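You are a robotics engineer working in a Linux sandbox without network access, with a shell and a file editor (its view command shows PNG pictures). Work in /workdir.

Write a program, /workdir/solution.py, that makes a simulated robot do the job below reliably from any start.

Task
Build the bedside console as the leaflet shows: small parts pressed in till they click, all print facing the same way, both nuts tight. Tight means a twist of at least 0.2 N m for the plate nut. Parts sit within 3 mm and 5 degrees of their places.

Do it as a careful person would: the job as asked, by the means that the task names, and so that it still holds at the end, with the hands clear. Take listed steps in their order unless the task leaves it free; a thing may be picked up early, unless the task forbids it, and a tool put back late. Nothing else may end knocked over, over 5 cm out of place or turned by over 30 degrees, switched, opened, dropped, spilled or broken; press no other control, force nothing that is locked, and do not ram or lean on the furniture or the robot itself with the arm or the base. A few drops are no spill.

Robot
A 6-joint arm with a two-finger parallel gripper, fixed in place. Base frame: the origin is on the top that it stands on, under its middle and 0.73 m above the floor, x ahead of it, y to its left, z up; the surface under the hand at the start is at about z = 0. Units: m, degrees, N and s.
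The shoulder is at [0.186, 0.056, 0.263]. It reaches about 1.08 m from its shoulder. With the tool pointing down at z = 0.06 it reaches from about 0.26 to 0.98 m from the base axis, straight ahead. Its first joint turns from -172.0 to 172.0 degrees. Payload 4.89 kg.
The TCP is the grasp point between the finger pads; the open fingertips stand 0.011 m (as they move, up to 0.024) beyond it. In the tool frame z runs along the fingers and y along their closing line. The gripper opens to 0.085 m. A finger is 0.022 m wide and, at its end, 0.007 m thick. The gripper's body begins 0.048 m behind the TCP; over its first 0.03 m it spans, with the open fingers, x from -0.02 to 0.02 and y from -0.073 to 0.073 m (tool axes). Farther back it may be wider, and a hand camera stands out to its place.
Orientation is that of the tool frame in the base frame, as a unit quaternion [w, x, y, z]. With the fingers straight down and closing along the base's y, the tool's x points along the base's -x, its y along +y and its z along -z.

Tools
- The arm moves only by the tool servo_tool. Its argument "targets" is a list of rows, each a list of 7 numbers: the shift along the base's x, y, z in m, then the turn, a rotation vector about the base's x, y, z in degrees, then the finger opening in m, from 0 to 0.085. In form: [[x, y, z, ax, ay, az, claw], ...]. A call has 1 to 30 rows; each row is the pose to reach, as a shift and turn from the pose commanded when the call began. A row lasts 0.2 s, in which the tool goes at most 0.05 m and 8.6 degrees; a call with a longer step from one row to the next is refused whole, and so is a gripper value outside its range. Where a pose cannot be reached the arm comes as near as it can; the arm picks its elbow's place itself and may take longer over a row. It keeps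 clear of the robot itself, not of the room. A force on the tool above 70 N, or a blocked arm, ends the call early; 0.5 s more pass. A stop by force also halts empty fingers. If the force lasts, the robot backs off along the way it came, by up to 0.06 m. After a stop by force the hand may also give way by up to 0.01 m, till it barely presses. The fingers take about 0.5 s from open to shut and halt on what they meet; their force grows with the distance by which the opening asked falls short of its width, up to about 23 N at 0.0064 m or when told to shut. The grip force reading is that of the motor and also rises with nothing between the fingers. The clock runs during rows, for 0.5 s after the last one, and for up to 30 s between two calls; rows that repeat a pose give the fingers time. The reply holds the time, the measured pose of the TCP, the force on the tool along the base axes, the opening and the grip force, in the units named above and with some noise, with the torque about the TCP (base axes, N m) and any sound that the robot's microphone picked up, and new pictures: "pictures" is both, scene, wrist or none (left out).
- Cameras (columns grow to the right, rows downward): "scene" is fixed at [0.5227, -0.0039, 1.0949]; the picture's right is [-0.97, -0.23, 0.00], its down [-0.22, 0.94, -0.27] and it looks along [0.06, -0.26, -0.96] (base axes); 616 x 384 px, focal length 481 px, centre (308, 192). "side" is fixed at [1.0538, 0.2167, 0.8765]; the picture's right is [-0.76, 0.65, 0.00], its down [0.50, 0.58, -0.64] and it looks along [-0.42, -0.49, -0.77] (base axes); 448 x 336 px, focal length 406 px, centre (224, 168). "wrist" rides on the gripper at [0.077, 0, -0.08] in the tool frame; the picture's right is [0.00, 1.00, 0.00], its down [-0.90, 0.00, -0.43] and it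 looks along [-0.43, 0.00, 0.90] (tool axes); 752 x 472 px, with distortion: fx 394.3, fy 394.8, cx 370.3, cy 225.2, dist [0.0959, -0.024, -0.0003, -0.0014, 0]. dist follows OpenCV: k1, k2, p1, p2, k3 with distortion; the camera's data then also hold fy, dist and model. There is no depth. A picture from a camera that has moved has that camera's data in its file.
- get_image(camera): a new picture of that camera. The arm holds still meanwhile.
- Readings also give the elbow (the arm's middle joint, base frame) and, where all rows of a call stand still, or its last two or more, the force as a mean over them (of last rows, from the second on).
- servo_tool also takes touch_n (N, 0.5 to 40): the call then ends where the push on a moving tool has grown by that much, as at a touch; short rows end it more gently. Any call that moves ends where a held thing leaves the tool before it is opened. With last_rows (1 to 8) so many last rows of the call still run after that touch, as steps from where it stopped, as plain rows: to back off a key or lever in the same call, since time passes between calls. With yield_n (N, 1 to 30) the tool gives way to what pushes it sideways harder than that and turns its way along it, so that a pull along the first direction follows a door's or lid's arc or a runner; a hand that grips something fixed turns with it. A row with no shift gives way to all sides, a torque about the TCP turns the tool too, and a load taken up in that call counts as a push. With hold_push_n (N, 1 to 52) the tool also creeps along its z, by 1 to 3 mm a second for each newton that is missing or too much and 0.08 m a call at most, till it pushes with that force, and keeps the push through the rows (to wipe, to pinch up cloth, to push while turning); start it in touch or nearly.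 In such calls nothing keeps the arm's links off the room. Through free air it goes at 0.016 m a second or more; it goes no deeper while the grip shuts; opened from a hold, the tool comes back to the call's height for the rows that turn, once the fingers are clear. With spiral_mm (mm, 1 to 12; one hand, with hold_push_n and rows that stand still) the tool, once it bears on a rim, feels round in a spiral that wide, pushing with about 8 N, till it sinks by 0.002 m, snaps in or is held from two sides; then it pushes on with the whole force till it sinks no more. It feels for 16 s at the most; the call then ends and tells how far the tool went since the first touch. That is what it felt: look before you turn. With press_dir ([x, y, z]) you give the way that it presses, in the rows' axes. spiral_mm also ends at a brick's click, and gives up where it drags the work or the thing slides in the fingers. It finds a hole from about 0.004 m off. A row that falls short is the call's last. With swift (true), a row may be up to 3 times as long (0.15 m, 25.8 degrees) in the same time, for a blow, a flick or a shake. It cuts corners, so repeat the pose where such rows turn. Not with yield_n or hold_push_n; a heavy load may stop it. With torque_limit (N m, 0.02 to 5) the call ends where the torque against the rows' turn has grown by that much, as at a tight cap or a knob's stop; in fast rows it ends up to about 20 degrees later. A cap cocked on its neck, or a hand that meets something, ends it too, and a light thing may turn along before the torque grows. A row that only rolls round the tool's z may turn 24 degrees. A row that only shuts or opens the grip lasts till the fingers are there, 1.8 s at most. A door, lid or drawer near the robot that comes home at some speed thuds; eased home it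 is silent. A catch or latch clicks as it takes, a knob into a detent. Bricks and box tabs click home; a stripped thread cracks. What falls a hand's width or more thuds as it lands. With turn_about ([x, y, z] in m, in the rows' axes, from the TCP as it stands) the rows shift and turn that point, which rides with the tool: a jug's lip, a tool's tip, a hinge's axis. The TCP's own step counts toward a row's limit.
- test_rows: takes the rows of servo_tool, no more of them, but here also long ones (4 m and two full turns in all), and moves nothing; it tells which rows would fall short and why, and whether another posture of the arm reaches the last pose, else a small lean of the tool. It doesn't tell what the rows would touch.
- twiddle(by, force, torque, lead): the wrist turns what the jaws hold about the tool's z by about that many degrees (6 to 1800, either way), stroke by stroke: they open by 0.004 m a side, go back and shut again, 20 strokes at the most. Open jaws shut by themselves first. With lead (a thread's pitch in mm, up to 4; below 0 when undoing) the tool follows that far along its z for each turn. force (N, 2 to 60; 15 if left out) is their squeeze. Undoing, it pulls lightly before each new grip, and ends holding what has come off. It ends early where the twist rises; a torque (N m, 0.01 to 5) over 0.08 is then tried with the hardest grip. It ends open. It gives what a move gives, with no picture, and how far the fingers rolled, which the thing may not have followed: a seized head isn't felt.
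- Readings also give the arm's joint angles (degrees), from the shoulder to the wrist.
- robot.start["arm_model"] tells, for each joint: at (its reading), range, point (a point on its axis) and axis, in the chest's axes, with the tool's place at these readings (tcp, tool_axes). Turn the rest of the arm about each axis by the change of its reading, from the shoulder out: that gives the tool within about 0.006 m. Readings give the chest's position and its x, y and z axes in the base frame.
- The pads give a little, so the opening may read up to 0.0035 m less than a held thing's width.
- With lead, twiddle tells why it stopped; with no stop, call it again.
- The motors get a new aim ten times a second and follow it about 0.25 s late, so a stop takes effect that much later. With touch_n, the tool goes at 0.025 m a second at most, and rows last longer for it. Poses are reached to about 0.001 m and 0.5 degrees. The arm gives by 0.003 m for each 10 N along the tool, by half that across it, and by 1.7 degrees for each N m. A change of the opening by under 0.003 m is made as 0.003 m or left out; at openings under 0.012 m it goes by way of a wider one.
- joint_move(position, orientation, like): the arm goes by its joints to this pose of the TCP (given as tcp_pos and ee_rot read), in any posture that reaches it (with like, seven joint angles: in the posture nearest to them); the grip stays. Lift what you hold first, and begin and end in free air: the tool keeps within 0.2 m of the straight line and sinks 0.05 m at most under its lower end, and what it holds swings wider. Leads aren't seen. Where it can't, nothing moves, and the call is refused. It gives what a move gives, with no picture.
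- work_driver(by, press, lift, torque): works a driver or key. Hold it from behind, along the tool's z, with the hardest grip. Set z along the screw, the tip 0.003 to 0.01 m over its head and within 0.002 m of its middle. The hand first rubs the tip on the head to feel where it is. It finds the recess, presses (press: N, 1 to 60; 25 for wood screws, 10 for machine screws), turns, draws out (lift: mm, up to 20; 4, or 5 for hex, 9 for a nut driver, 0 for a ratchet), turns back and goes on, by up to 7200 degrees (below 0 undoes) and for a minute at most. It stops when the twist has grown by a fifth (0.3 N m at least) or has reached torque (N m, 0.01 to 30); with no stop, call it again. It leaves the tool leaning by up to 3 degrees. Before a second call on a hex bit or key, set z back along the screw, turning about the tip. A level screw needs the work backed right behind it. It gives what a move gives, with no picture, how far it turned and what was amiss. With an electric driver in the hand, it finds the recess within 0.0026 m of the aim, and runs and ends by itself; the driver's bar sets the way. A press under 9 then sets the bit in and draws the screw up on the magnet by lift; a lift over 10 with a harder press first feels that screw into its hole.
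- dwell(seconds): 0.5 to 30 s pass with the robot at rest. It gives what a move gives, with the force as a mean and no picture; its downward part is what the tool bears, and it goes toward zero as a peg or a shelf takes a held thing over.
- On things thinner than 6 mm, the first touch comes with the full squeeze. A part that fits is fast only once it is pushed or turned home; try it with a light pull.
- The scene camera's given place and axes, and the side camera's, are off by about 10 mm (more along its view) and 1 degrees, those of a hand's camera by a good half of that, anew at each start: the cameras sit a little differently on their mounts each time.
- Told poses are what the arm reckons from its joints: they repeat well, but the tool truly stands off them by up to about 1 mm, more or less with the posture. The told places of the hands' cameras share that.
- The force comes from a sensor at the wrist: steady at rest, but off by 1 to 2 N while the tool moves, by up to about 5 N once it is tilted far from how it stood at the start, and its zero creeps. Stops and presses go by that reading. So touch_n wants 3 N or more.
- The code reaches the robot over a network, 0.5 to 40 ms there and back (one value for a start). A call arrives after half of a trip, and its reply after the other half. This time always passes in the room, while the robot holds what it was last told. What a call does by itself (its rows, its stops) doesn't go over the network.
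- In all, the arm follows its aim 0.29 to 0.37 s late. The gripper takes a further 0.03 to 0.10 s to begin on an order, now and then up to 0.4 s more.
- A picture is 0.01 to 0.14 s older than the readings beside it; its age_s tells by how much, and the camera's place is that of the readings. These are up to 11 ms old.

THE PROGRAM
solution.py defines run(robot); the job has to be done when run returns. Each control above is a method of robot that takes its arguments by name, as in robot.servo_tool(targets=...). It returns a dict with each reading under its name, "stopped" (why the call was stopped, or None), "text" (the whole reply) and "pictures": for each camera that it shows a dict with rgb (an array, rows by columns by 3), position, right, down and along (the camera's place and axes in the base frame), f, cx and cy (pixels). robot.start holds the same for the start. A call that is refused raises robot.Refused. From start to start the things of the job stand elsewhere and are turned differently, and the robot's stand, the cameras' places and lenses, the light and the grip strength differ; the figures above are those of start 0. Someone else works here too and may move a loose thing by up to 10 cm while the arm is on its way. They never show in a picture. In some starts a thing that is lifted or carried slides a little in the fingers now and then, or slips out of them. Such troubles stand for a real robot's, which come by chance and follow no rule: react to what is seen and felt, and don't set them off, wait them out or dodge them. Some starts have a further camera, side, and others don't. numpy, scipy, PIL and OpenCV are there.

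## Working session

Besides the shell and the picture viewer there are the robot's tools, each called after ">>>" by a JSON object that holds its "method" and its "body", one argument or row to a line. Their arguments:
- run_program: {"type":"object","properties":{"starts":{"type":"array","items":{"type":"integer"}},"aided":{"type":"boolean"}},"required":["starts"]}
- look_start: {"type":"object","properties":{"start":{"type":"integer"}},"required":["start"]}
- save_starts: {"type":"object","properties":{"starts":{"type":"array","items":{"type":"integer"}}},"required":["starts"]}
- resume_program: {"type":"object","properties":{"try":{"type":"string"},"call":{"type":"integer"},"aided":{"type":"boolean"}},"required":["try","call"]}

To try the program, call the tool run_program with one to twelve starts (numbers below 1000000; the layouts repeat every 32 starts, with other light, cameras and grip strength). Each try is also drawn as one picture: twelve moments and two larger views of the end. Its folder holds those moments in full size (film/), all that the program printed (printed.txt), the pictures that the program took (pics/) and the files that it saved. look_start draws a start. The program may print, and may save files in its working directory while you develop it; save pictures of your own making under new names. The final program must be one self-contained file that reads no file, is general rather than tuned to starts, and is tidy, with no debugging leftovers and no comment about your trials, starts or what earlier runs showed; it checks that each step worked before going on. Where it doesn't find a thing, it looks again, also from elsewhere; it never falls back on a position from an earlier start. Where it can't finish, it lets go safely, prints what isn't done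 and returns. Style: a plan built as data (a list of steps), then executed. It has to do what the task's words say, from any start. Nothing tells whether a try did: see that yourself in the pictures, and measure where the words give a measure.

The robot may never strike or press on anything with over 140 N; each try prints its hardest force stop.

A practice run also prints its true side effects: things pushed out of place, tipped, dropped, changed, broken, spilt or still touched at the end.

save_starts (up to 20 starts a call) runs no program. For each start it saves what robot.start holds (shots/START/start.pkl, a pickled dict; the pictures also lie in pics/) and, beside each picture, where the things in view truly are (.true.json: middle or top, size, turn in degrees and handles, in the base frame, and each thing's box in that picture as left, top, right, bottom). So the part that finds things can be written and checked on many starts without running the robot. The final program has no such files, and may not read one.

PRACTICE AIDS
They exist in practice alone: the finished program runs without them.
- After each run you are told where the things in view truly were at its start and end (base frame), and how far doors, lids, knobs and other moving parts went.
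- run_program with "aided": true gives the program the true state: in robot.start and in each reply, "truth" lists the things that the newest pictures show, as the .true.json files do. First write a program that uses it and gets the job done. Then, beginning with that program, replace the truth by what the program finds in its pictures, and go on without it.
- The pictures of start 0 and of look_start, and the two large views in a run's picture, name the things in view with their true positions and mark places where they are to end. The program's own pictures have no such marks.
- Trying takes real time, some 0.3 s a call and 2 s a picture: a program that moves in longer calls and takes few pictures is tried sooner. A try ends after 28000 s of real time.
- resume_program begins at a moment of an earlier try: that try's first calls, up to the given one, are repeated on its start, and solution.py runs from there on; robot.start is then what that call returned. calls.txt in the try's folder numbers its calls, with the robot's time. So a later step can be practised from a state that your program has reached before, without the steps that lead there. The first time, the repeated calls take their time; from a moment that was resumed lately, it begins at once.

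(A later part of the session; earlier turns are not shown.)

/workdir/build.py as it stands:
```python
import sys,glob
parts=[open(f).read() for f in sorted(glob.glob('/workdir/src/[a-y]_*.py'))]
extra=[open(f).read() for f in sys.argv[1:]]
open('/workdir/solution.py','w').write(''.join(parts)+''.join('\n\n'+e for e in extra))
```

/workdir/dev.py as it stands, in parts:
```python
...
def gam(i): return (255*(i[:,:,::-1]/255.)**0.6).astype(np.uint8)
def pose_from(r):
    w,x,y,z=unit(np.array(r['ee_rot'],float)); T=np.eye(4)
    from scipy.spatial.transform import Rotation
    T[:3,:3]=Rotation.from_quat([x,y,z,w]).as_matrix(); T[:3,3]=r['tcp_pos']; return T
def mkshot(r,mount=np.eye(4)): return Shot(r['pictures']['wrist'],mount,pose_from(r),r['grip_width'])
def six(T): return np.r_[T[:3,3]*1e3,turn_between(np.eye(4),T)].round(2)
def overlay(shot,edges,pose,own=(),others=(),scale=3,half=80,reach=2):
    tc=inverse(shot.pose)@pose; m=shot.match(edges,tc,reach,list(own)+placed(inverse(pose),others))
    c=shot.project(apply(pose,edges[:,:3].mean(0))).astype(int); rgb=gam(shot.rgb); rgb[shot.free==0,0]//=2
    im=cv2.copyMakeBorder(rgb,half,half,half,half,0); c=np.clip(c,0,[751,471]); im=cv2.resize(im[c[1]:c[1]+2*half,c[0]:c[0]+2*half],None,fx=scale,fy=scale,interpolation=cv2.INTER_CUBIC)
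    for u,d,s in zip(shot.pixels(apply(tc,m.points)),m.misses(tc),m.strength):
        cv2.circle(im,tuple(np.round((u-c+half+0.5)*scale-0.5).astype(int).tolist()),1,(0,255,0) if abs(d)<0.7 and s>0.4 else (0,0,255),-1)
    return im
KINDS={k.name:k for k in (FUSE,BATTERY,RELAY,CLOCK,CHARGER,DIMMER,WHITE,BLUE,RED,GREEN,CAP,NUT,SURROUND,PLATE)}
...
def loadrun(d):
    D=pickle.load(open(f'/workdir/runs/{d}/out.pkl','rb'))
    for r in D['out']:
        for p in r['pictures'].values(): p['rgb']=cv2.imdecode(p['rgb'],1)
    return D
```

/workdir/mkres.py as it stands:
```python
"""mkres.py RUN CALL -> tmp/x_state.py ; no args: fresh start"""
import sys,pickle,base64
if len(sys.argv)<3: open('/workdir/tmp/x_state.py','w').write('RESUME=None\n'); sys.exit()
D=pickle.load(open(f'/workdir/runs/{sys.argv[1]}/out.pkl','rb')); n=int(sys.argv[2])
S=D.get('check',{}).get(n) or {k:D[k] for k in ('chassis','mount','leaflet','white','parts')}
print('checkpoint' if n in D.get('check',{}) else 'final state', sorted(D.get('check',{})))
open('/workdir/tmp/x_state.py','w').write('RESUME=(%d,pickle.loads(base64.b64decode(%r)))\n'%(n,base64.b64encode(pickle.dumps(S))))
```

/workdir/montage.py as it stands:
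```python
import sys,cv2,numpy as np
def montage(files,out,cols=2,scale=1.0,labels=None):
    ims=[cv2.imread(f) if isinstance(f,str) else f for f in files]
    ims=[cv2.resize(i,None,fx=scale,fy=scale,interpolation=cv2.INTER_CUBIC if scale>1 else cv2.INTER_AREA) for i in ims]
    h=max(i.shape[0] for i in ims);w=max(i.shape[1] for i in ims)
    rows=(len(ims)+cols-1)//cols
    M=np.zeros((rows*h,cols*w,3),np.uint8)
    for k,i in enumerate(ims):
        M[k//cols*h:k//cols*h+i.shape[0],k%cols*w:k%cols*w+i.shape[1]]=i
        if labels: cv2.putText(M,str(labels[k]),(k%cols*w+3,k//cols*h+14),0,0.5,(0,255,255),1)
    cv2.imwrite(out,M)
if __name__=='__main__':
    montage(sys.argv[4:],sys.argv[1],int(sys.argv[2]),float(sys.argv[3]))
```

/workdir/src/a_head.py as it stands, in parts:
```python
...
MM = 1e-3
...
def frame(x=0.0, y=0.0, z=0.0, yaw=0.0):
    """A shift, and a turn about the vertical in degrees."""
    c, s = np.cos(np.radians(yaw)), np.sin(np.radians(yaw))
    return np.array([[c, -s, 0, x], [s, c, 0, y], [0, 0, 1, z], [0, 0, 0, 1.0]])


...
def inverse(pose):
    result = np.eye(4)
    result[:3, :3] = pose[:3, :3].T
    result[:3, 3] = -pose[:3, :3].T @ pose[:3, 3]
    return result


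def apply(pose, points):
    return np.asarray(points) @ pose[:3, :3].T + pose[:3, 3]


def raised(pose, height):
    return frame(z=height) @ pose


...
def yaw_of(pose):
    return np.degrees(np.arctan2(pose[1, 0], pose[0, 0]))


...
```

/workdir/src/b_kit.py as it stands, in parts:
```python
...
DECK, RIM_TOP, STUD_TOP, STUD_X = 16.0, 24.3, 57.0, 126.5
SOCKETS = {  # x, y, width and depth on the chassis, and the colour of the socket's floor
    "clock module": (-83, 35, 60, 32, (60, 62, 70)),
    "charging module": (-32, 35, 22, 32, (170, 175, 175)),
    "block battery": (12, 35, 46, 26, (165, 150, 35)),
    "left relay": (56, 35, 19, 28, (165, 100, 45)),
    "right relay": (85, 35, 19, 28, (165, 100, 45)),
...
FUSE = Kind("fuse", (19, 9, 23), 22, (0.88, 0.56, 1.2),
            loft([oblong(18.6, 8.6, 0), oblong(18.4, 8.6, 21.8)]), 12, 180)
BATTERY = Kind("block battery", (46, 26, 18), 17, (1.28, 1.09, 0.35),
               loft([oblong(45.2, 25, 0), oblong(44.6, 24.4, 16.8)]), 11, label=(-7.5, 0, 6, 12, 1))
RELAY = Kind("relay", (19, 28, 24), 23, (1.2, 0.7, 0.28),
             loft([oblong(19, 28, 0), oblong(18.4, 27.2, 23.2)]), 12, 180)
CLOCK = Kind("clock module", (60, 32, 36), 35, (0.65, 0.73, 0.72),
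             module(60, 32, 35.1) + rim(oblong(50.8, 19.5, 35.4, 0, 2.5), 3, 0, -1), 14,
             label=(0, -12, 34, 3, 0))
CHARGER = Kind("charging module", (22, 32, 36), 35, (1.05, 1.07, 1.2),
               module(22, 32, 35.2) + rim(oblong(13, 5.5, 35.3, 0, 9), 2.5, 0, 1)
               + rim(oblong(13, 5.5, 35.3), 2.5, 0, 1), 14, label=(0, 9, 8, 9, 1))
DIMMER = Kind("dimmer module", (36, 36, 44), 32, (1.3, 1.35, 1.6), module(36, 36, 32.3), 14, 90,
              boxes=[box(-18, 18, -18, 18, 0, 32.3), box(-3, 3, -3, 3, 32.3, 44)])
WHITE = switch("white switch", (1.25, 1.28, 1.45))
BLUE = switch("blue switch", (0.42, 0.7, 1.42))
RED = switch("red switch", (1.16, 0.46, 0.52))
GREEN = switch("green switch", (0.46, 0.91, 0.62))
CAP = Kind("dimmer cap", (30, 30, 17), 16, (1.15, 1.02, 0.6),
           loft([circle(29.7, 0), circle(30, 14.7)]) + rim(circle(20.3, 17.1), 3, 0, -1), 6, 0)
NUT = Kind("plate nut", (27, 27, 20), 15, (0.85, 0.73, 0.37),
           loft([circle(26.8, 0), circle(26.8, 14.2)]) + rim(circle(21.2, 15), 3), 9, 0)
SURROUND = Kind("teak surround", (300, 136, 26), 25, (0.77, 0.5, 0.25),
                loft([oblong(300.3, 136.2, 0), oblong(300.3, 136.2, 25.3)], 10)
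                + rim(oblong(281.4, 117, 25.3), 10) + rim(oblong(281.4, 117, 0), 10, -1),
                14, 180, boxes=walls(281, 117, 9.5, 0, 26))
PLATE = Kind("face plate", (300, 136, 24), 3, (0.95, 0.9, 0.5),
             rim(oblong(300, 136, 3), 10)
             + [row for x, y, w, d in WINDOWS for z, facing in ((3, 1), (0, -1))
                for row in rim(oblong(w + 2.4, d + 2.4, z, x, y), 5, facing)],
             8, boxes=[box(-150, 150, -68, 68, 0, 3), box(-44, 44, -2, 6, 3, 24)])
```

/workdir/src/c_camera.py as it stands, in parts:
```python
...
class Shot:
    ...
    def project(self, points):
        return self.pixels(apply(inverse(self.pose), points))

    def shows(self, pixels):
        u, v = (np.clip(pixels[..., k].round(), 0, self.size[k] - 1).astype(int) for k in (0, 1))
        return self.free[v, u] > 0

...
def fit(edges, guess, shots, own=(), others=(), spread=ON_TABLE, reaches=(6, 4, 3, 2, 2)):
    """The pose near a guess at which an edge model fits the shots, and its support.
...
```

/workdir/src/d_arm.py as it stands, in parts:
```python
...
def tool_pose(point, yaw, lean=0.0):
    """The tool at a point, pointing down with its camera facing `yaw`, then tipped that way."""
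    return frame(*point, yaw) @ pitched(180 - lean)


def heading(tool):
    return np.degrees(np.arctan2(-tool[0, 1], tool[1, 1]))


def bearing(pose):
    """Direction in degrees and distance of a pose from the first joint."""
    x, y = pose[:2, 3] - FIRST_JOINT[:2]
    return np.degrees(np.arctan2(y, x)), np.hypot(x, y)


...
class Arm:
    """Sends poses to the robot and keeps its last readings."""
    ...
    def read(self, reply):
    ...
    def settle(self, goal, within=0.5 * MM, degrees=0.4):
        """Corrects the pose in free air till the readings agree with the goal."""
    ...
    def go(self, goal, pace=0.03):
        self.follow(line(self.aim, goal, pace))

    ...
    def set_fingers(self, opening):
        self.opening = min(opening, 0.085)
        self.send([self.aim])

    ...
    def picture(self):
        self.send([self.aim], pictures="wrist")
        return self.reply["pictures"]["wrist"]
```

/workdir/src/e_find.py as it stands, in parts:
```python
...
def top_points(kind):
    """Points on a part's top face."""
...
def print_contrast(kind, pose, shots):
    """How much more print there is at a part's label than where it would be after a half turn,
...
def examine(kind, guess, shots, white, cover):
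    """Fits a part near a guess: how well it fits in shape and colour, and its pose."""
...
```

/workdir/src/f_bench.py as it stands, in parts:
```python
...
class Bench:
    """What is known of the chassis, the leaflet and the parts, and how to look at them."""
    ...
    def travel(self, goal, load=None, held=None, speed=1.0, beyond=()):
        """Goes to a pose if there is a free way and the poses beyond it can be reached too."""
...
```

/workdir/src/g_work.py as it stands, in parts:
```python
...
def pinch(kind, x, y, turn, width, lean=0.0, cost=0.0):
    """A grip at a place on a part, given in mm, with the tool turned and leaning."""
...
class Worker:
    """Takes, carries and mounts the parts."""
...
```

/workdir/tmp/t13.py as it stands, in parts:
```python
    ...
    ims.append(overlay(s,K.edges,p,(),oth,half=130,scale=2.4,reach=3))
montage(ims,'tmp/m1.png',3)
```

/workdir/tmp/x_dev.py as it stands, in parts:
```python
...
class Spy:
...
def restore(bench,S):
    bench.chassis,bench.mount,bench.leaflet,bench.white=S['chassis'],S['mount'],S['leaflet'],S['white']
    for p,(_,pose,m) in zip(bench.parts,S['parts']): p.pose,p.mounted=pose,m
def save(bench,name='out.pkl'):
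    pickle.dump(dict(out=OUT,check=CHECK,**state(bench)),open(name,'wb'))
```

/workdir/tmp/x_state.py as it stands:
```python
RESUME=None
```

View /workdir/runs/011_start1/film.png

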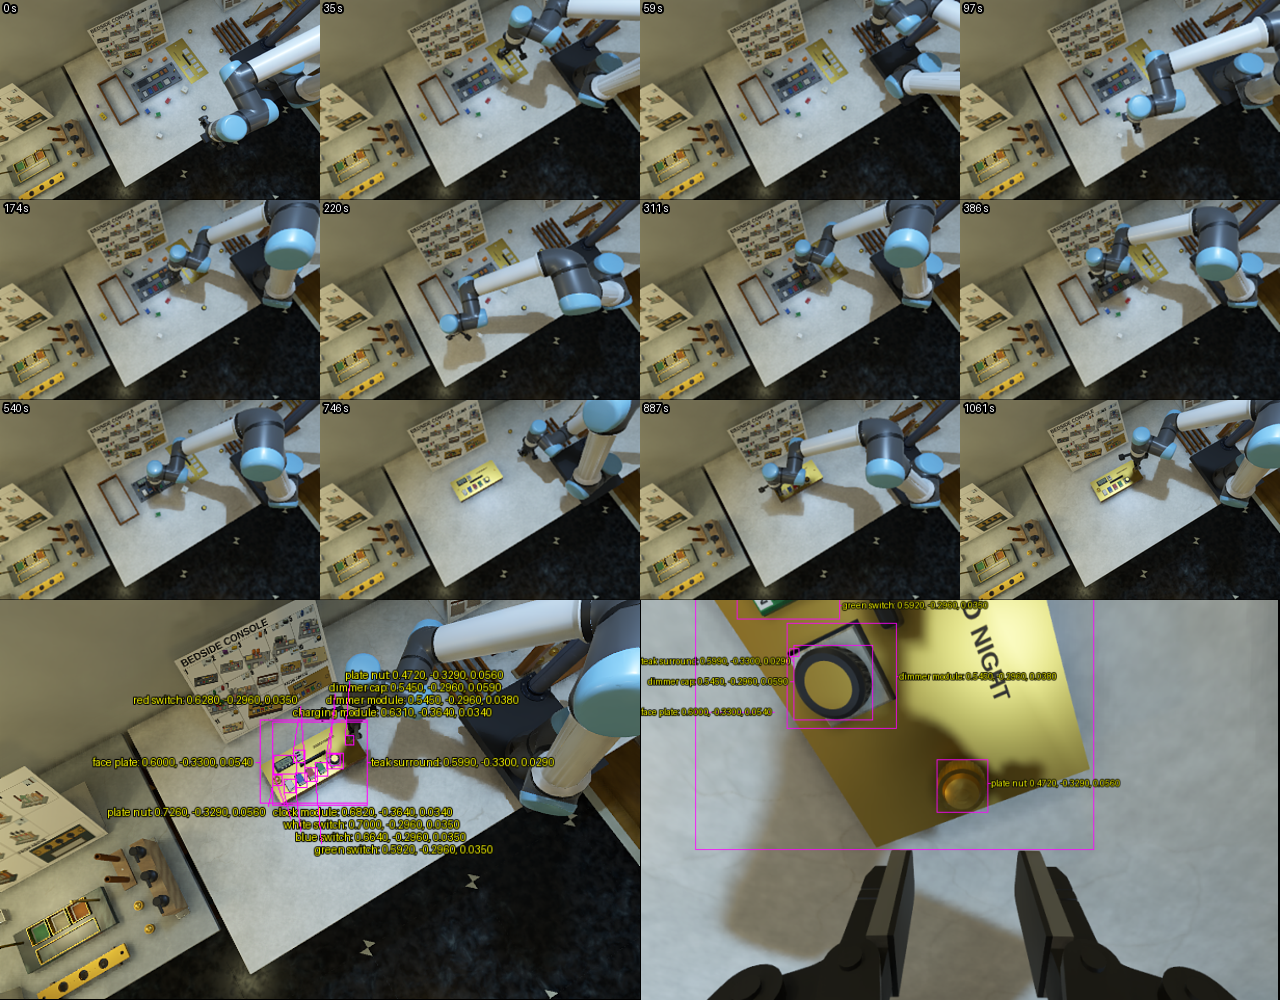

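```bash
cd /workdir && cat > tmp/t14.py <<'EOF'
exec(open('/workdir/dev.py').read())
for d in sys.argv[1:]:
    D=loadrun(d); print(d); first={}
    for r in D['out']:
        if 'grip' not in r: continue
        K=KINDS[r['tag'][:-5]]; T=pose_from(r); g=r['grip']; guess=T@inverse(g)
        c=[t for t in r['truth'] if t['name']==K.name]
        if not c: print(K.name,'not in truth'); continue
        tr=min(c,key=lambda t:np.linalg.norm(guess[:3,3]-t['centre']))
        off=(np.array(tr['centre'])-apply(guess,[0,0,K.size[2]*MM/2]))*1e3; sy=K.symmetry or 1
        row=(r['n'],(T[:3,:3].T@off).round(1),tr['tilt'],round((tr['yaw']-yaw_of(guess)+sy/2)%sy-sy/2,1),r['grip_width'])
        if guess[2,3]<0.01: first=row
        else: print('%-16s'%K.name,*row,'| dz %.1f'%(row[1][2]-first[1][2]),'first',*first[1:])
EOF
python3 tmp/t14.py 011_start1 011_start3 011_start4
```

```text
011_start1
fuse             112 [ 2.4  0.3 -1.8] 1 -0.3 0.009 | dz 0.0 first [ 2.5  0.5 -1.8] 1 -0.3 0.0094
block battery    147 [ 1.1 -0.1 -0.7] 0 -0.2 0.0261 | dz 0.3 first [-0.1 -0.2 -1. ] 0 -0.0 0.0261
relay            189 [ 1.6  0.  -1.3] 0 0.1 0.0281 | dz -0.4 first [ 0.8 -0.  -0.9] 0 -0.2 0.0281
relay            210 [ 2.   0.1 -0.4] 0 0.7 0.0281 | dz 0.3 first [ 1.9 -0.1 -0.7] 0 0.8 0.0281
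clock module     229 [ 1.1 -0.8 -1.2] 0 0.0 0.032 | dz -0.4 first [ 0.5 -0.5 -0.8] 0 -0.2 0.032
charging module  253 [ 1.1  0.4 -1.2] 0 0.2 0.032 | dz 0.1 first [ 1.3 -0.3 -1.3] 0 0.3 0.032
white switch     273 [ 0.6 -0.5 -1.5] 0 0.2 0.0359 | dz -0.4 first [ 1.3 -0.1 -1.1] 0 -0.6 0.0359
blue switch      294 [-1.7 -0.2 -1. ] 0 -0.1 0.0359 | dz 0.5 first [-0.7  0.  -1.5] 0 0.4 0.0359
red switch       319 [ 0.4  0.  -0.1] 1 -0.1 0.0359 | dz 0.7 first [ 0.2 -0.5 -0.8] 0 -0.2 0.0359
green switch     339 [ 1.3 -0.1 -1.1] 0 0.1 0.0359 | dz -0.2 first [ 1.3 -0.5 -0.9] 0 0.5 0.0359
dimmer module    363 [ 0.3 -0.4 -1.9] 0 -0.2 0.0359 | dz -0.5 first [-0.2  0.7 -1.4] 0 -0.2 0.0359
teak surround    384 [ 0.9 -0.4 -1.7] 0 -0.1 0.0101 | dz -0.4 first [ 0.5 -0.3 -1.3] 0 0.4 0.0101
face plate       403 [ 1.4  0.4 -1.3] 1 -0.2 0.0082 | dz -0.2 first [ 1.7 -0.3 -1.1] 0 -0.1 0.0082
dimmer cap       421 [ 1.2 -0.1 -2.1] 1 0.1 0.0296 | dz 0.3 first [ 1.5 -0.4 -2.4] 0 0.2 0.0296
plate nut        453 [ 0.2  0.2 -1.4] 0 -0.3 0.0269 | dz -0.5 first [ 0.6 -0.3 -0.9] 0 0.3 0.0269
plate nut        477 [ 0.1  0.1 -1.6] 0 0.1 0.0265 | dz -0.3 first [ 0.1 -0.3 -1.3] 0 0.2 0.0265
011_start3
fuse             90 [-1.7 -0.1 -1.1] 0 -0.3 0.009 | dz 0.5 first [-1.5  0.1 -1.6] 0 -0.0 0.0093
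relay            306 [ 0.7 -0.1 -0.6] 0 0.1 0.0282 | dz 0.1 first [ 0.1  0.2 -0.7] 0 1.1 0.0282
relay            326 [ 1.1 -0.6  0. ] 0 0.5 0.0285 | dz 0.0 first [2.2 0.  0. ] 0 0.7 0.0285
clock module     347 [-1.3 -0.2  0.1] 0 -0.1 0.032 | dz 0.2 first [-1.  -0.2 -0.1] 0 -0.0 0.032
white switch     439 [ 0.3  0.1 -0.5] 0 0.7 0.0358 | dz 0.2 first [-0.2  0.1 -0.7] 0 0.7 0.0365
red switch       458 [-1.1 -0.3 -0.6] 0 -0.3 0.0358 | dz -0.1 first [-1.2  0.2 -0.5] 0 -0.5 0.0358
green switch     479 [-2.5 -0.4  2.8] 1 0.1 0.0358 | dz 3.1 first [-1.8 -0.2 -0.3] 0 0.6 0.0358
dimmer module    502 [-0.6 -0.1 -0.7] 0 -0.3 0.0358 | dz -0.3 first [-0.7  0.7 -0.4] 0 0.0 0.0358
teak surround    565 [-1.1 -0.1 -0.6] 0 -0.2 0.0099 | dz 0.1 first [-1.1 -0.3 -0.7] 0 0.2 0.0099
face plate       585 [-1.6  0.7 -0.5] 0 -0.0 0.008 | dz 0.5 first [-0.9  0.2 -1. ] 0 -0.4 0.008
dimmer cap       609 [ 1.2  0.1 -0.6] 0 0.5 0.0294 | dz 0.7 first [ 1.5  0.1 -1.3] 0 0.3 0.0301
plate nut        630 [-2.  -0.5  1.1] 0 0.0 0.0259 | dz 2.2 first [-1.6  0.  -1.1] 0 -0.1 0.0259
plate nut        652 [ 1.7  0.3 -0.1] 0 0.1 0.0259 | dz 0.2 first [ 0.6  0.4 -0.3] 0 0.4 0.0259
011_start4
fuse             134 [ 0.8  0.3 -1.3] 0 -0.1 0.0089 | dz 0.5 first [ 0.2  0.2 -1.8] 0 0.4 0.0089
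block battery    153 [-0.9  0.3 -1.6] 0 -0.2 0.0259 | dz -0.2 first [-1.   0.1 -1.4] 0 0.2 0.0259
relay            175 [-0.9 -0.3 -1.2] 1 -0.0 0.0281 | dz -0.4 first [ 0.2  0.3 -0.8] 0 -0.2 0.0281
relay            197 [ 1.4 -0.3 -1.4] 0 -0.2 0.0281 | dz -0.5 first [ 1.4 -0.1 -0.9] 0 0.2 0.0281
clock module     218 [-0.6 -0.1 -1.1] 0 0.0 0.0319 | dz 0.1 first [-0.8 -0.  -1.2] 0 -0.0 0.0319
charging module  257 [ 1.4 -0.5 -0.5] 0 0.0 0.0319 | dz -0.2 first [ 1.6 -0.6 -0.3] 0 0.7 0.0319
white switch     293 [ 0.8  0.4 -1.2] 1 -0.0 0.0221 | dz 0.3 first [ 1.  -0.  -1.5] 0 0.1 0.0221
blue switch      313 [-1.2  0.3 -1.5] 0 0.2 0.036 | dz -0.3 first [-1.4 -0.2 -1.2] 0 0.4 0.036
red switch       373 [ 2.6 -0.4  1.8] 1 -0.1 0.036 | dz 3.3 first [ 2.5 -0.3 -1.5] 0 0.1 0.036
green switch     393 [ 1.6 -0.2 -1. ] 0 -0.2 0.036 | dz 0.4 first [ 1.3  0.3 -1.4] 0 -1.0 0.036
teak surround    435 [ 0.6 -0.6 -1.4] 1 0.5 0.0101 | dz 0.1 first [ 0.4 -0.7 -1.5] 0 0.4 0.0101
face plate       455 [ 0.4  0.1 -1.3] 0 0.2 0.0079 | dz -0.2 first [ 0.5  0.2 -1.1] 0 -0.4 0.0079
plate nut        490 [ 0.5 -0.4 -1.2] 0 0.2 0.0269 | dz -0.1 first [ 0.9 -0.4 -1.1] 0 0.3 0.0269
plate nut        515 [-1.7  0.1 -1.5] 1 -0.1 0.0269 | dz -0.2 first [-1.4 -0.  -1.3] 0 -0.2 0.0269
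```

```bash
cd /workdir && cat > tmp/t15.py <<'EOF'
exec(open('/workdir/dev.py').read())
# t15 run n1 n2 ... : pictures with truth of tagged part
ims=[]
for a in sys.argv[1:]:
    d,ns=a.split(':'); D=loadrun(d); lo,hi=map(int,ns.split('-'))
    for r in D['out']:
        if lo<=r['n']<=hi:
            name=r['tag'].rsplit(' ',1)[0]; T=pose_from(r)
            print(d,r['n'],r['tag'],r['tcp_pos'],r['grip_width'],[(t['centre'],t['yaw'],t['tilt']) for t in r['truth'] if t['name']==name])
            im=gam(r['pictures']['wrist']['rgb']).copy(); cv2.putText(im,f"{d[-6:]} {r['n']} {r['tag']}",(5,25),0,0.8,(0,255,255),2); ims.append(cv2.resize(im,None,fx=0.62,fy=0.62,interpolation=cv2.INTER_AREA))
montage(ims,'tmp/m1.png',3)
EOF
python3 tmp/t15.py 011_start4:409-420 011_start3:322-336 011_start3:626-636; sed -n 408,420p runs/011_start4/calls.txt
```

```text
011_start4 409 dimmer module held [0.5686, -0.1157, 0.0358] 0.036 [([0.569, -0.115, 0.022], -38.0, 0)]
011_start4 412 dimmer module held [0.5451, -0.2972, 0.0747] 0.036 [([0.547, -0.297, 0.045], -90.0, 2)]
011_start3 322 relay held [0.5515, -0.2109, 0.036] 0.0285 [([0.552, -0.213, 0.012], 103.0, 0), ([0.544, -0.365, 0.028], -179.0, 2)]
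011_start3 326 relay held [0.5161, -0.3633, 0.075] 0.0285 [([0.515, -0.364, 0.051], 1.0, 0), ([0.544, -0.365, 0.028], -179.0, 2)]
011_start3 335 relay after [0.5183, -0.3628, 0.1249] 0.0339 [([0.515, -0.364, 0.031], 1.0, 3), ([0.544, -0.364, 0.028], -179.0, 1)]
011_start3 626 plate nut held [0.1835, -0.5445, 0.032] 0.0259 [([0.203, -0.479, 0.01], -152.0, 0), ([0.183, -0.546, 0.01], 143.0, 0)]
011_start3 630 plate nut held [0.727, -0.3279, 0.1052] 0.0259 [([0.203, -0.479, 0.01], -152.0, 0), ([0.727, -0.33, 0.081], 180.0, 0)]
011_start3 635 plate nut held [0.7271, -0.329, 0.0961] 0.0 [([0.203, -0.479, 0.01], -152.0, 0), ([0.727, -0.33, 0.062], 163.0, 0)]
408 661.5 s servo_tool
409 662.4 s servo_tool
410 662.4 s test_rows
411 666.1 s servo_tool
412 666.9 s servo_tool
413 668.0 s servo_tool
414 669.1 s servo_tool
415 670.1 s servo_tool
416 671.2 s servo_tool
417 672.2 s servo_tool
418 683.3 s servo_tool
419 684.2 s servo_tool
420 685.7 s servo_tool
```

View /workdir/tmp/m1.png

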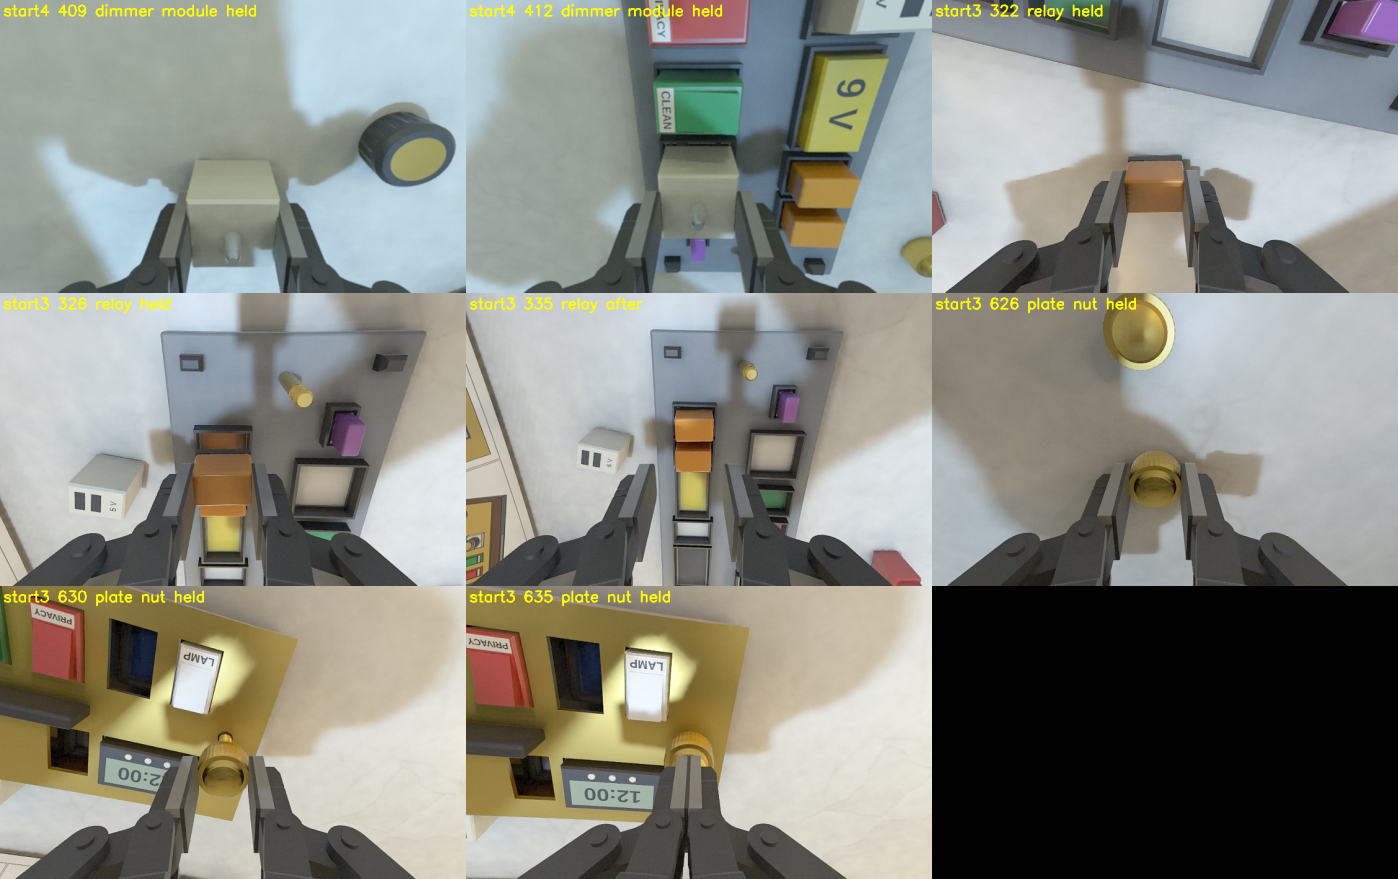

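```bash
cd /workdir && cat > tmp/t16.py <<'EOF'
exec(open('/workdir/dev.py').read())
# close looks: merit of target at its true pose
ims=[]
for d in sys.argv[1:]:
    D=loadrun(d); ch=D['chassis']
    for r in D['out']:
        if not r['tag'].endswith('look'): continue
        K=KINDS[r['tag'][:-5]]; T=pose_from(r)
        for t in r['truth']:
            if t['name']!=K.name: continue
            loc=apply(inverse(T),t['centre'])
            if not(abs(loc[2]-0.1)<0.03 and np.hypot(*loc[:2])<(0.07 if K.large else 0.02)): continue
            g=frame(*t['centre'][:2],ch[2,3],t['yaw']); s=mkshot(r,D['mount'])
            m,p=examine(K,g,[s],D['white'],[]); _,sh=fit(K.edges,g,[s],K.boxes if K.large else ())
            px=s.project(apply(p,top_points(K))); u,v=px[s.shows(px)].round().astype(int).T
            col=np.median(s.rgb[v,u],0)/D['white']
            print(d[-6:],r['n'],'%-16s'%K.name,'merit %.2f shape %.2f'%(m,sh),'print %.2f'%print_contrast(K,p,[s]) if K.label else '',col.round(2),K.colour,six(inverse(g)@p)[[0,1,5]]) if m<0.66 else None
            if m<0.55 and len(ims)<9: ims.append(overlay(s,K.edges,p,half=90,scale=2.4))
montage(ims,'tmp/m1.png',3)
EOF
python3 tmp/t16.py 011_start1 011_start3 011_start4;  grep -n -B3 -A3 "did not close" runs/011_start1/printed.txt | cut -c1-200; python3 - <<'EOF'
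exec(open('/workdir/dev.py').read())
for d,name in (('011_start1','relay'),('011_start4','charging module'),('011_start4','white switch'),('011_start3','relay')):
    D=loadrun(d); seen=[]
    for r in D['out']:
        for t in r['truth']:
            k=(tuple(np.round(t['centre'],3)),t['yaw'])
            if t['name']==name and t['centre'][2]<0.024 and not any(np.linalg.norm(np.array(k[0])-s[0])<0.003 and abs(k[1]-s[1])<4 for s in seen): seen.append(k); print(d,name,r['n'],r['tag'],t['centre'],t['yaw'])
EOF
```

```text
start1 91 fuse             merit 0.61 shape 0.81  [0.95 0.72 1.11] (0.88, 0.56, 1.2) [-0.65 -1.43 -1.13]
start1 139 block battery    merit 0.61 shape 0.64 print 1.30 [1.06 0.89 0.3 ] (1.28, 1.09, 0.35) [ 0.84 -1.15 -1.01]
start1 182 relay            merit 0.61 shape 0.71  [0.87 0.46 0.11] (1.2, 0.7, 0.28) [ 0.99 -1.25  2.03]
start1 202 relay            merit 0.64 shape 0.75  [0.93 0.5  0.12] (1.2, 0.7, 0.28) [ 1.31  0.1  -0.69]
start1 244 charging module  merit 0.50 shape 0.74 print 2.63 [0.56 0.54 0.47] (1.05, 1.07, 1.2) [-1.52  0.93 -0.27]
start1 356 dimmer module    merit 0.63 shape 0.71  [0.93 0.9  0.97] (1.3, 1.35, 1.6) [ 0.69 -1.33 -0.83]
start1 433 plate nut        merit 0.52 shape 0.54  [0.62 0.53 0.23] (0.85, 0.73, 0.37) [ 1.22 -0.5   0.86]
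start1 446 plate nut        merit 0.60 shape 0.65  [0.63 0.53 0.21] (0.85, 0.73, 0.37) [ 0.94 -0.93 -1.73]
start1 470 plate nut        merit 0.52 shape 0.60  [0.59 0.5  0.18] (0.85, 0.73, 0.37) [ 0.18 -0.51 -2.88]
start3 82 fuse             merit 0.55 shape 0.79  [1.03 0.91 1.61] (0.88, 0.56, 1.2) [-1.26  0.45 -0.86]
start3 104 block battery    merit 0.23 shape 0.76 print 1.47 [1.39 1.37 1.07] (1.28, 1.09, 0.35) [ 1.02  0.13 -1.37]
start3 129 block battery    merit 0.21 shape 0.74 print 1.10 [1.42 1.41 1.09] (1.28, 1.09, 0.35) [ 1.01 -0.14 -0.46]
start3 144 block battery    merit 0.22 shape 0.75 print 0.82 [1.34 1.32 1.01] (1.28, 1.09, 0.35) [ 0.94 -0.18 -0.26]
start3 362 charging module  merit 0.61 shape 0.91 print 0.73 [0.55 0.5  0.46] (1.05, 1.07, 1.2) [ 0.22 -0.85  0.76]
start3 401 charging module  merit 0.29 shape 0.86 print 1.15 [0.19 0.18 0.17] (1.05, 1.07, 1.2) [-0.88 -1.05  0.69]
start3 416 charging module  merit 0.45 shape 0.84 print 0.93 [0.35 0.32 0.27] (1.05, 1.07, 1.2) [-0.75 -0.96  0.63]
start4 127 fuse             merit 0.62 shape 0.73  [0.8  0.45 1.24] (0.88, 0.56, 1.2) [0.1  0.79 1.31]
start4 146 block battery    merit 0.63 shape 0.64 print 0.88 [1.18 1.07 0.41] (1.28, 1.09, 0.35) [ 1.07  0.03 -0.03]
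start4 168 relay            merit 0.65 shape 0.71  [0.96 0.52 0.14] (1.2, 0.7, 0.28) [-0.04 -1.53  1.27]
start4 234 charging module  merit 0.49 shape 0.77 print 2.97 [0.5  0.48 0.42] (1.05, 1.07, 1.2) [ 1.74 -0.1  -0.22]
start4 249 charging module  merit 0.50 shape 0.77 print 3.00 [0.53 0.51 0.44] (1.05, 1.07, 1.2) [ 1.71 -0.07 -0.49]
start4 270 white switch     merit 0.62 shape 0.66 print 3.45 [1.11 1.09 1.04] (1.25, 1.28, 1.45) [0.75 0.81 0.48]
start4 285 white switch     merit 0.55 shape 0.58 print 3.39 [1.04 1.03 1.01] (1.25, 1.28, 1.45) [ 1.28  0.03 -0.6 ]
start4 385 green switch     merit 0.61 shape 0.80 print 2.15 [0.29 0.84 0.51] (0.46, 0.91, 0.62) [-1.5   1.21 -0.04]
start4 470 plate nut        merit 0.52 shape 0.53  [0.67 0.59 0.28] (0.85, 0.73, 0.37) [-2.32 -0.83 -1.77]
start4 483 plate nut        merit 0.60 shape 0.64  [0.69 0.58 0.24] (0.85, 0.73, 0.37) [-1.74 -0.24 -3.15]
start4 506 plate nut        merit 0.52 shape 0.60  [0.71 0.57 0.2 ] (0.85, 0.73, 0.37) [-0.02  1.07 -3.  ]
10-   #153 servo {'hold_push_n': 28, 'spiral_mm': 3} t 245.6 z 0.0478 F [1.3, 0.1, 1.6] w 0.0261 went: [-0.0002, 0.0001, -0.0088] | heard: snap | stopped in row 1: it sank and bears again, or is held 
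11-   after ([-0.5, -0.8, -1.3], 0.0, 0)
12-== relay 159
13:TROUBLE relay the fingers did not close on the part as they should
14-relay # 185 taken ([-1.0, -1.2, -1.3], 2.4, 0) [0.0, -0.0, 36.0, 180.0, -0.0, -0.0] 0.0281
15-   #191 servo {'hold_push_n': 28, 'spiral_mm': 3} t 306.9 z 0.0501 F [1.1, 0.8, 1.3] w 0.0281 went: [-0.0004, 0.0012, -0.0057] | heard: snap | stopped in row 1: it sank and bears again, or is held 
16-   after ([0.5, -1.8, -1.3], 0.0, 1)
011_start1 relay 3  [0.562, -0.477, 0.012] -148.0
011_start1 relay 3  [0.478, -0.437, 0.012] -83.0
011_start1 relay 171 relay look [0.576, -0.434, 0.012] -80.0
011_start4 charging module 3  [0.587, -0.487, 0.018] -140.0
011_start4 white switch 3  [0.641, -0.213, 0.019] 162.0
011_start3 relay 3  [0.551, -0.214, 0.012] 102.0
011_start3 relay 3  [0.443, -0.455, 0.012] 163.0
```

View /workdir/tmp/m1.png

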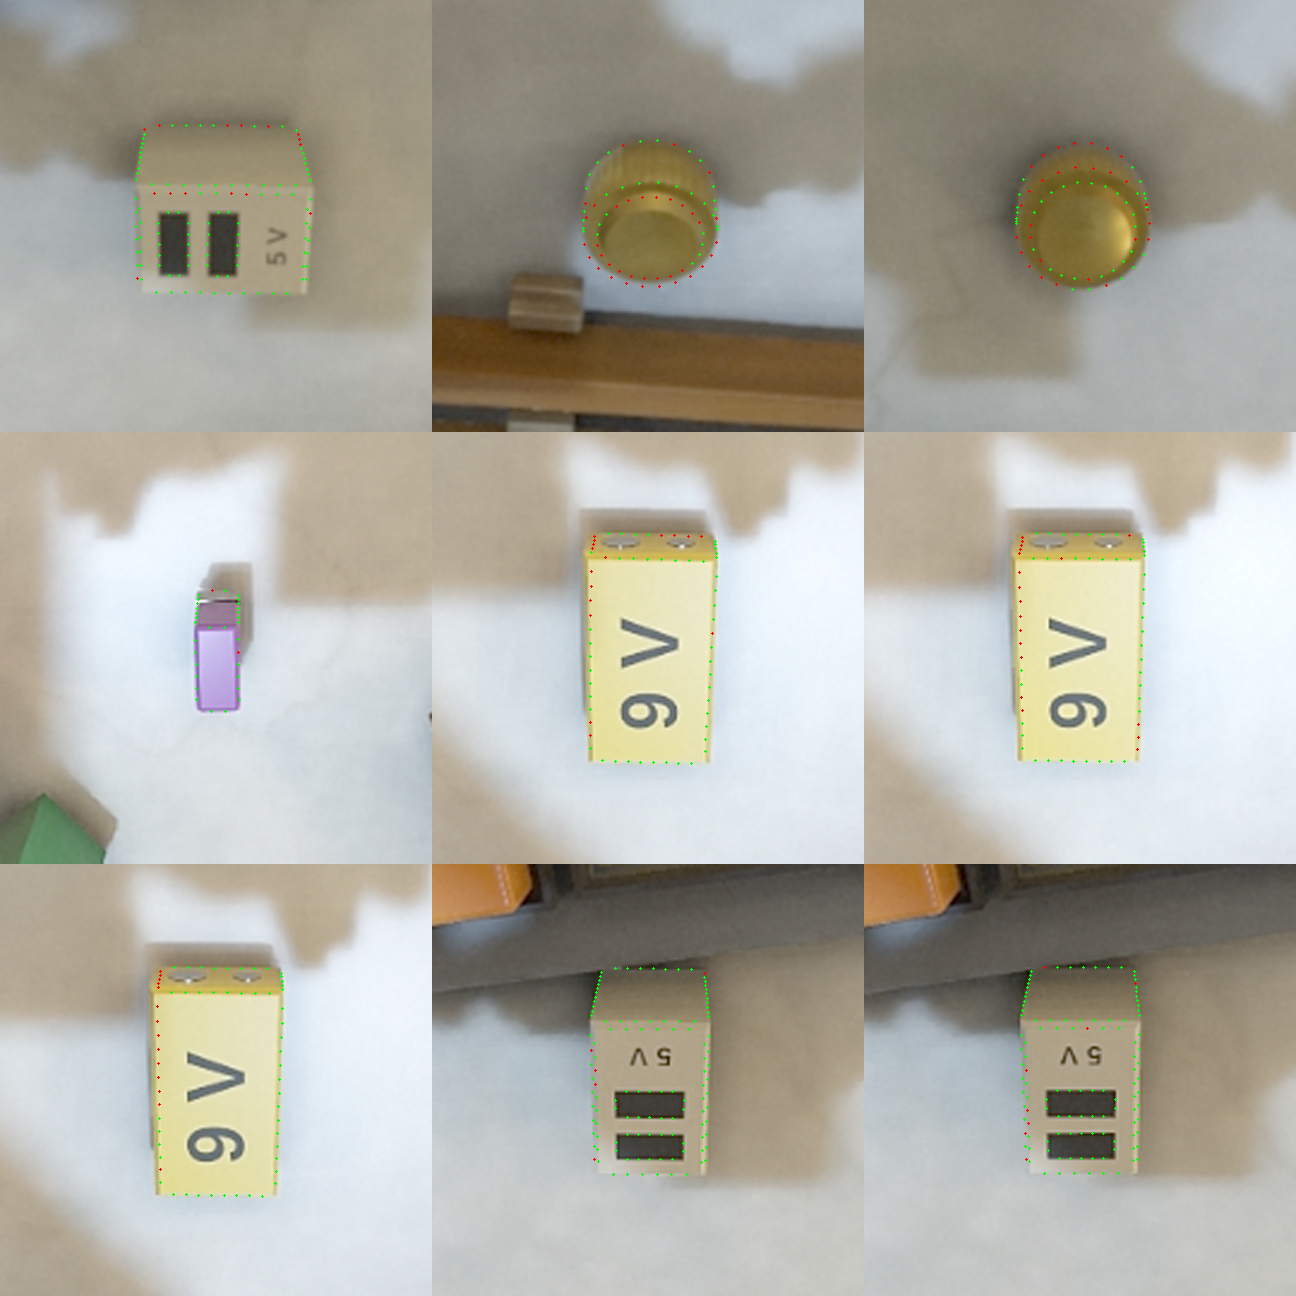

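```bash
cd /workdir && cat > tmp/x_nut.py <<'EOF'
def sock(n): return (*SOCKETS[n][:2],DECK)
KS=[FUSE,BATTERY,RELAY,RELAY,CLOCK,CHARGER,WHITE,BLUE,RED,GREEN,DIMMER,SURROUND,PLATE,CAP,NUT,NUT]
def run(robot):
    spy=Spy(robot,RESUME[0]); arm=Arm(spy); bench=Bench(arm,KS); w=Worker(arm,bench); restore(bench,RESUME[1])
    def nuts():
        arm.picture(); print('      nuts',[(t['centre'],t['yaw']) for t in spy.truth if t['name']=='plate nut'],'tcp',six(inverse(bench.chassis)@arm.pose)[:3],round(heading(arm.pose)))
    def tw(**k):
        r=arm.read(spy.twiddle(**k)); arm.aim=arm.pose; arm.opening=arm.width; print('      ',r['stopped'],r['torque'],[x for x in r if x not in spy.start]); nuts()
    try:
        for x in (STUD_X,-STUD_X):
            seat=bench.chassis@frame(x*MM,0,0.045); g=pinch(NUT,0,0,0,27)
            tool=tool_pose(apply(seat,[0,0,0.0335]),heading(arm.pose))
            if x<0: tool=tool_pose(tool[:3,3],bearing(tool)[0]-12)
            arm.set_fingers(0.037); bench.travel(raised(tool,0.04)); arm.go(tool); arm.settle(tool); nuts()
            tw(by=900,force=15,torque=0.3,lead=1.25)
            arm.set_fingers(0)
            r=arm.read(spy.servo_tool(targets=[[0,0,0,0,0,-2*k,0] for k in range(1,9)],torque_limit=0.3)); arm.aim=arm.pose; print('      torque',r['torque'],r.get('joints allow a turn about the tool\'s z of'))
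            r=spy.dwell(seconds=0.5); print('      torque',r['torque'])
            arm.set_fingers(0.037); print('      torque',arm.reply['torque']); nuts()
            if x>0:
                tw(by=-720,force=25,lead=-1.25); tw(by=-720,force=25,lead=-1.25)
                tw(by=900,force=15,torque=0.3,lead=1.25); tw(by=900,force=15,torque=0.3,lead=1.25); tw(by=200,force=15,torque=0.3,lead=1.25)
            arm.go(raised(arm.aim,0.05))
    finally: save(bench)
EOF
python3 mkres.py 011_start1 492 && python3 build.py tmp/x_dev.py tmp/x_state.py tmp/x_nut.py
```

```text
final state [87, 121, 159, 197, 218, 240, 261, 281, 306, 326, 351, 372, 391, 410, 429, 465]
```

>>> {"method": "resume_program", "body": {
  "try": "011_start1",
  "call": 492,
  "aided": true
}}

```text
start 1: the program ran to its end; ended at 1523 s after 39 calls; force stops 0; side effects: none; picture: runs/012_start1/film.png
truly, at the start (base frame, m): teak surround middle [0.862, -0.354, 0.013], turned -89.0 degrees; face plate middle [0.357, -0.361, 0.012], turned -87.0 degrees; block battery middle [0.99, -0.305, 0.009], turned -75.0 degrees; relay middle [0.562, -0.477, 0.012], turned -148.0 degrees; relay middle [0.478, -0.437, 0.012], turned -83.0 degrees; fuse middle [0.99, -0.378, 0.012], turned 69.0 degrees; clock module middle [0.728, -0.471, 0.018], turned 114.0 degrees; charging module middle [0.622, -0.448, 0.018], turned 74.0 degrees; dimmer module middle [0.478, -0.196, 0.022], turned -61.0 degrees; white switch middle [0.753, -0.036, 0.019], turned 32.0 degrees; blue switch middle [0.743, -0.198, 0.019], turned 5.0 degrees; red switch middle [0.601, -0.19, 0.019], turned -65.0 degrees; green switch middle [0.701, -0.146, 0.019], turned 75.0 degrees; dimmer cap middle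 [0.435, -0.04, 0.009], turned 95.0 degrees; plate nut middle [0.127, -0.3, 0.01], turned -114.0 degrees; plate nut middle [0.226, -0.525, 0.01], turned -69.0 degrees
truly, at the end (base frame, m): teak surround middle [0.598, -0.327, 0.029], turned -1.0 degrees; face plate middle [0.599, -0.328, 0.054], turned 179.0 degrees; block battery middle [0.586, -0.362, 0.025], turned 179.0 degrees; relay middle [0.513, -0.361, 0.028], turned 179.0 degrees; relay middle [0.542, -0.361, 0.028], turned -1.0 degrees; fuse middle [0.499, -0.292, 0.027], turned 0.0 degrees; clock module middle [0.681, -0.363, 0.034], turned 180.0 degrees; charging module middle [0.63, -0.362, 0.034], turned 179.0 degrees; dimmer module middle [0.545, -0.293, 0.038], turned -90.0 degrees; white switch middle [0.7, -0.296, 0.035], turned 180.0 degrees; blue switch middle [0.664, -0.295, 0.035], turned 179.0 degrees; red switch middle [0.628, -0.294, 0.035], turned 180.0 degrees; green switch middle [0.592, -0.294, 0.035], turned 179.0 degrees; dimmer cap middle [0.545, -0.293, 0.059], turned 60.0 degrees; plate nut middle [0.725, -0.329, 0.055], turned 155.0 degrees; plate nut middle [0.471, -0.325, 0.055], turned 120.0 degrees
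.0)] tcp [127.8, -3.1, 75.0] 131
   #506 twidd {'by': -720, 'force': 25, 'lead': -1.25} t 1199.2 z 0.0757 F [0.4, 1.0, 0.0] w 0.0406 fingers rolled: -720.0 | strokes: 6
       None [-0.15, 0.05, 0.01] ['fingers rolled', 'strokes']
      nuts [([0.726, -0.329, 0.056], 180.0), ([0.472, -0.327, 0.057], 116.0)] tcp [127.5, -3.8, 77.0] -49
   #508 twidd {'by': -720, 'force': 25, 'lead': -1.25} t 1264.9 z 0.0779 F [0.8, 1.4, 0.0] w 0.0406 fingers rolled: -720.0 | strokes: 6
       None [-0.2, 0.1, 0.01] ['fingers rolled', 'strokes']
      nuts [([0.725, -0.329, 0.056], 180.0), ([0.471, -0.326, 0.06], 115.0)] tcp [128.4, -4.7, 79.2] -49
   #510 twidd {'by': 900, 'force': 15, 'torque': 0.3, 'lead': 1.25} t 1328.9 z 0.0744 F [0.2, 1.3, 0.3] w 0.0398 fingers rolled: 900.0 | strokes: 7
       None [-0.18, 0.01, 0.02] ['fingers rolled', 'strokes']
      nuts [([0.725, -0.329, 0.056], 180.0), ([0.471, -0.326, 0.057], -64.0)] tcp [128.9, -5.1, 75.7] -49
   #512 twidd {'by': 900, 'force': 15, 'torque': 0.3, 'lead': 1.25} t 1392.3 z 0.073 F [0.4, 1.3, 0.4] w 0.0406 fingers rolled: 697.0 | strokes: 8
       None [-0.2, 0.03, 0.02] ['fingers rolled', 'strokes']
      nuts [([0.725, -0.329, 0.056], 180.0), ([0.471, -0.326, 0.055], 121.0)] tcp [128.6, -5.2, 74.3] -164
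   #514 twidd {'by': 200, 'force': 15, 'torque': 0.3, 'lead': 1.25} t 1429.2 z 0.0723 F [0.9, 0.6, 0.3] w 0.0398 fingers rolled: 200.0 | strokes: 5
       None [-0.09, 0.11, 0.02] ['fingers rolled', 'strokes']
      nuts [([0.725, -0.329, 0.056], 179.0), ([0.471, -0.325, 0.055], 120.0)] tcp [129.2, -4.2, 73.5] -136
      nuts [([0.725, -0.329, 0.056], 179.0), ([0.471, -0.325, 0.055], 120.0)] tcp [-126.8, -0.1, 78.5] -39
   #524 twidd {'by': 900, 'force': 15, 'torque': 0.3, 'lead': 1.25} t 1513.8 z 0.0766 F [0.5, 0.6, 0.3] w 0.041 fingers rolled: 657.0 | strokes: 10 | stopped: the twist at the wrist rose to the torque asked for
       the twist at the wrist rose to the torque asked for [-0.08, 0.03, 0.01] ['fingers rolled', 'strokes']
      nuts [([0.725, -0.329, 0.055], 155.0), ([0.471, -0.325, 0.055], 120.0)] tcp [-125.8, -1.8, 77.9] -14
   #527 servo {'torque_limit': 0.3} t 1518.5 z 0.0767 F [0.1, 0.9, 0.1] w 0.0269 
      torque [-0.14, 0.0, 0.13] [180.0, -160.0]
   #528 dwell {'seconds': 0.5} t 1519.5 z 0.0767 F [-0.6, 0.1, 0.1] w 0.0269 
      torque [-0.1, 0.01, 0.05]
      torque [-0.13, -0.02, 0.0]
      nuts [([0.725, -0.329, 0.055], 155.0), ([0.471, -0.325, 0.055], 120.0)] tcp [-125.8, -1.8, 77.9] -30
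```

```bash
cd /workdir && head -16 runs/012_start1/printed.txt | cut -c1-260
```

```text
      nuts [([0.726, -0.329, 0.056], -180.0), ([0.472, -0.329, 0.056], 142.0)] tcp [126.6, 0.3, 78.3] 157
   #499 twidd {'by': 900, 'force': 15, 'torque': 0.3, 'lead': 1.25} t 1129.5 z 0.0738 F [1.3, 1.2, 0.2] w 0.0398 fingers rolled: 721.0 | strokes: 7
       None [-0.18, 0.19, 0.0] ['fingers rolled', 'strokes']
      nuts [([0.726, -0.329, 0.056], -180.0), ([0.472, -0.328, 0.055], 122.0)] tcp [127.5, -2.9, 75.1] 136
   #502 servo {'torque_limit': 0.3} t 1134.0 z 0.0737 F [8.2, 7.7, 0.5] w 0.0265 out of reach, approached as far as the arm can: row 5 (row 5: joint 6 at its end (1 is at the shoulder); short by 0.003 m and 5.0 degrees)
      torque [-0.18, 0.03, 0.16] [0.0, -350.0]
   #503 dwell {'seconds': 0.5} t 1135.0 z 0.0737 F [8.3, 7.3, 0.4] w 0.0265 
      torque [-0.13, 0.04, 0.15]
      torque [-0.22, 0.01, 0.01]
      nuts [([0.726, -0.329, 0.056], -180.0), ([0.472, -0.328, 0.055], 122.0)] tcp [127.8, -3.1, 75.0] 131
   #506 twidd {'by': -720, 'force': 25, 'lead': -1.25} t 1199.2 z 0.0757 F [0.4, 1.0, 0.0] w 0.0406 fingers rolled: -720.0 | strokes: 6
       None [-0.15, 0.05, 0.01] ['fingers rolled', 'strokes']
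      nuts [([0.726, -0.329, 0.056], 180.0), ([0.472, -0.327, 0.057], 116.0)] tcp [127.5, -3.8, 77.0] -49
   #508 twidd {'by': -720, 'force': 25, 'lead': -1.25} t 1264.9 z 0.0779 F [0.8, 1.4, 0.0] w 0.0406 fingers rolled: -720.0 | strokes: 6
       None [-0.2, 0.1, 0.01] ['fingers rolled', 'strokes']
      nuts [([0.725, -0.329, 0.056], 180.0), ([0.471, -0.326, 0.06], 115.0)] tcp [128.4, -4.7, 79.2] -49
```

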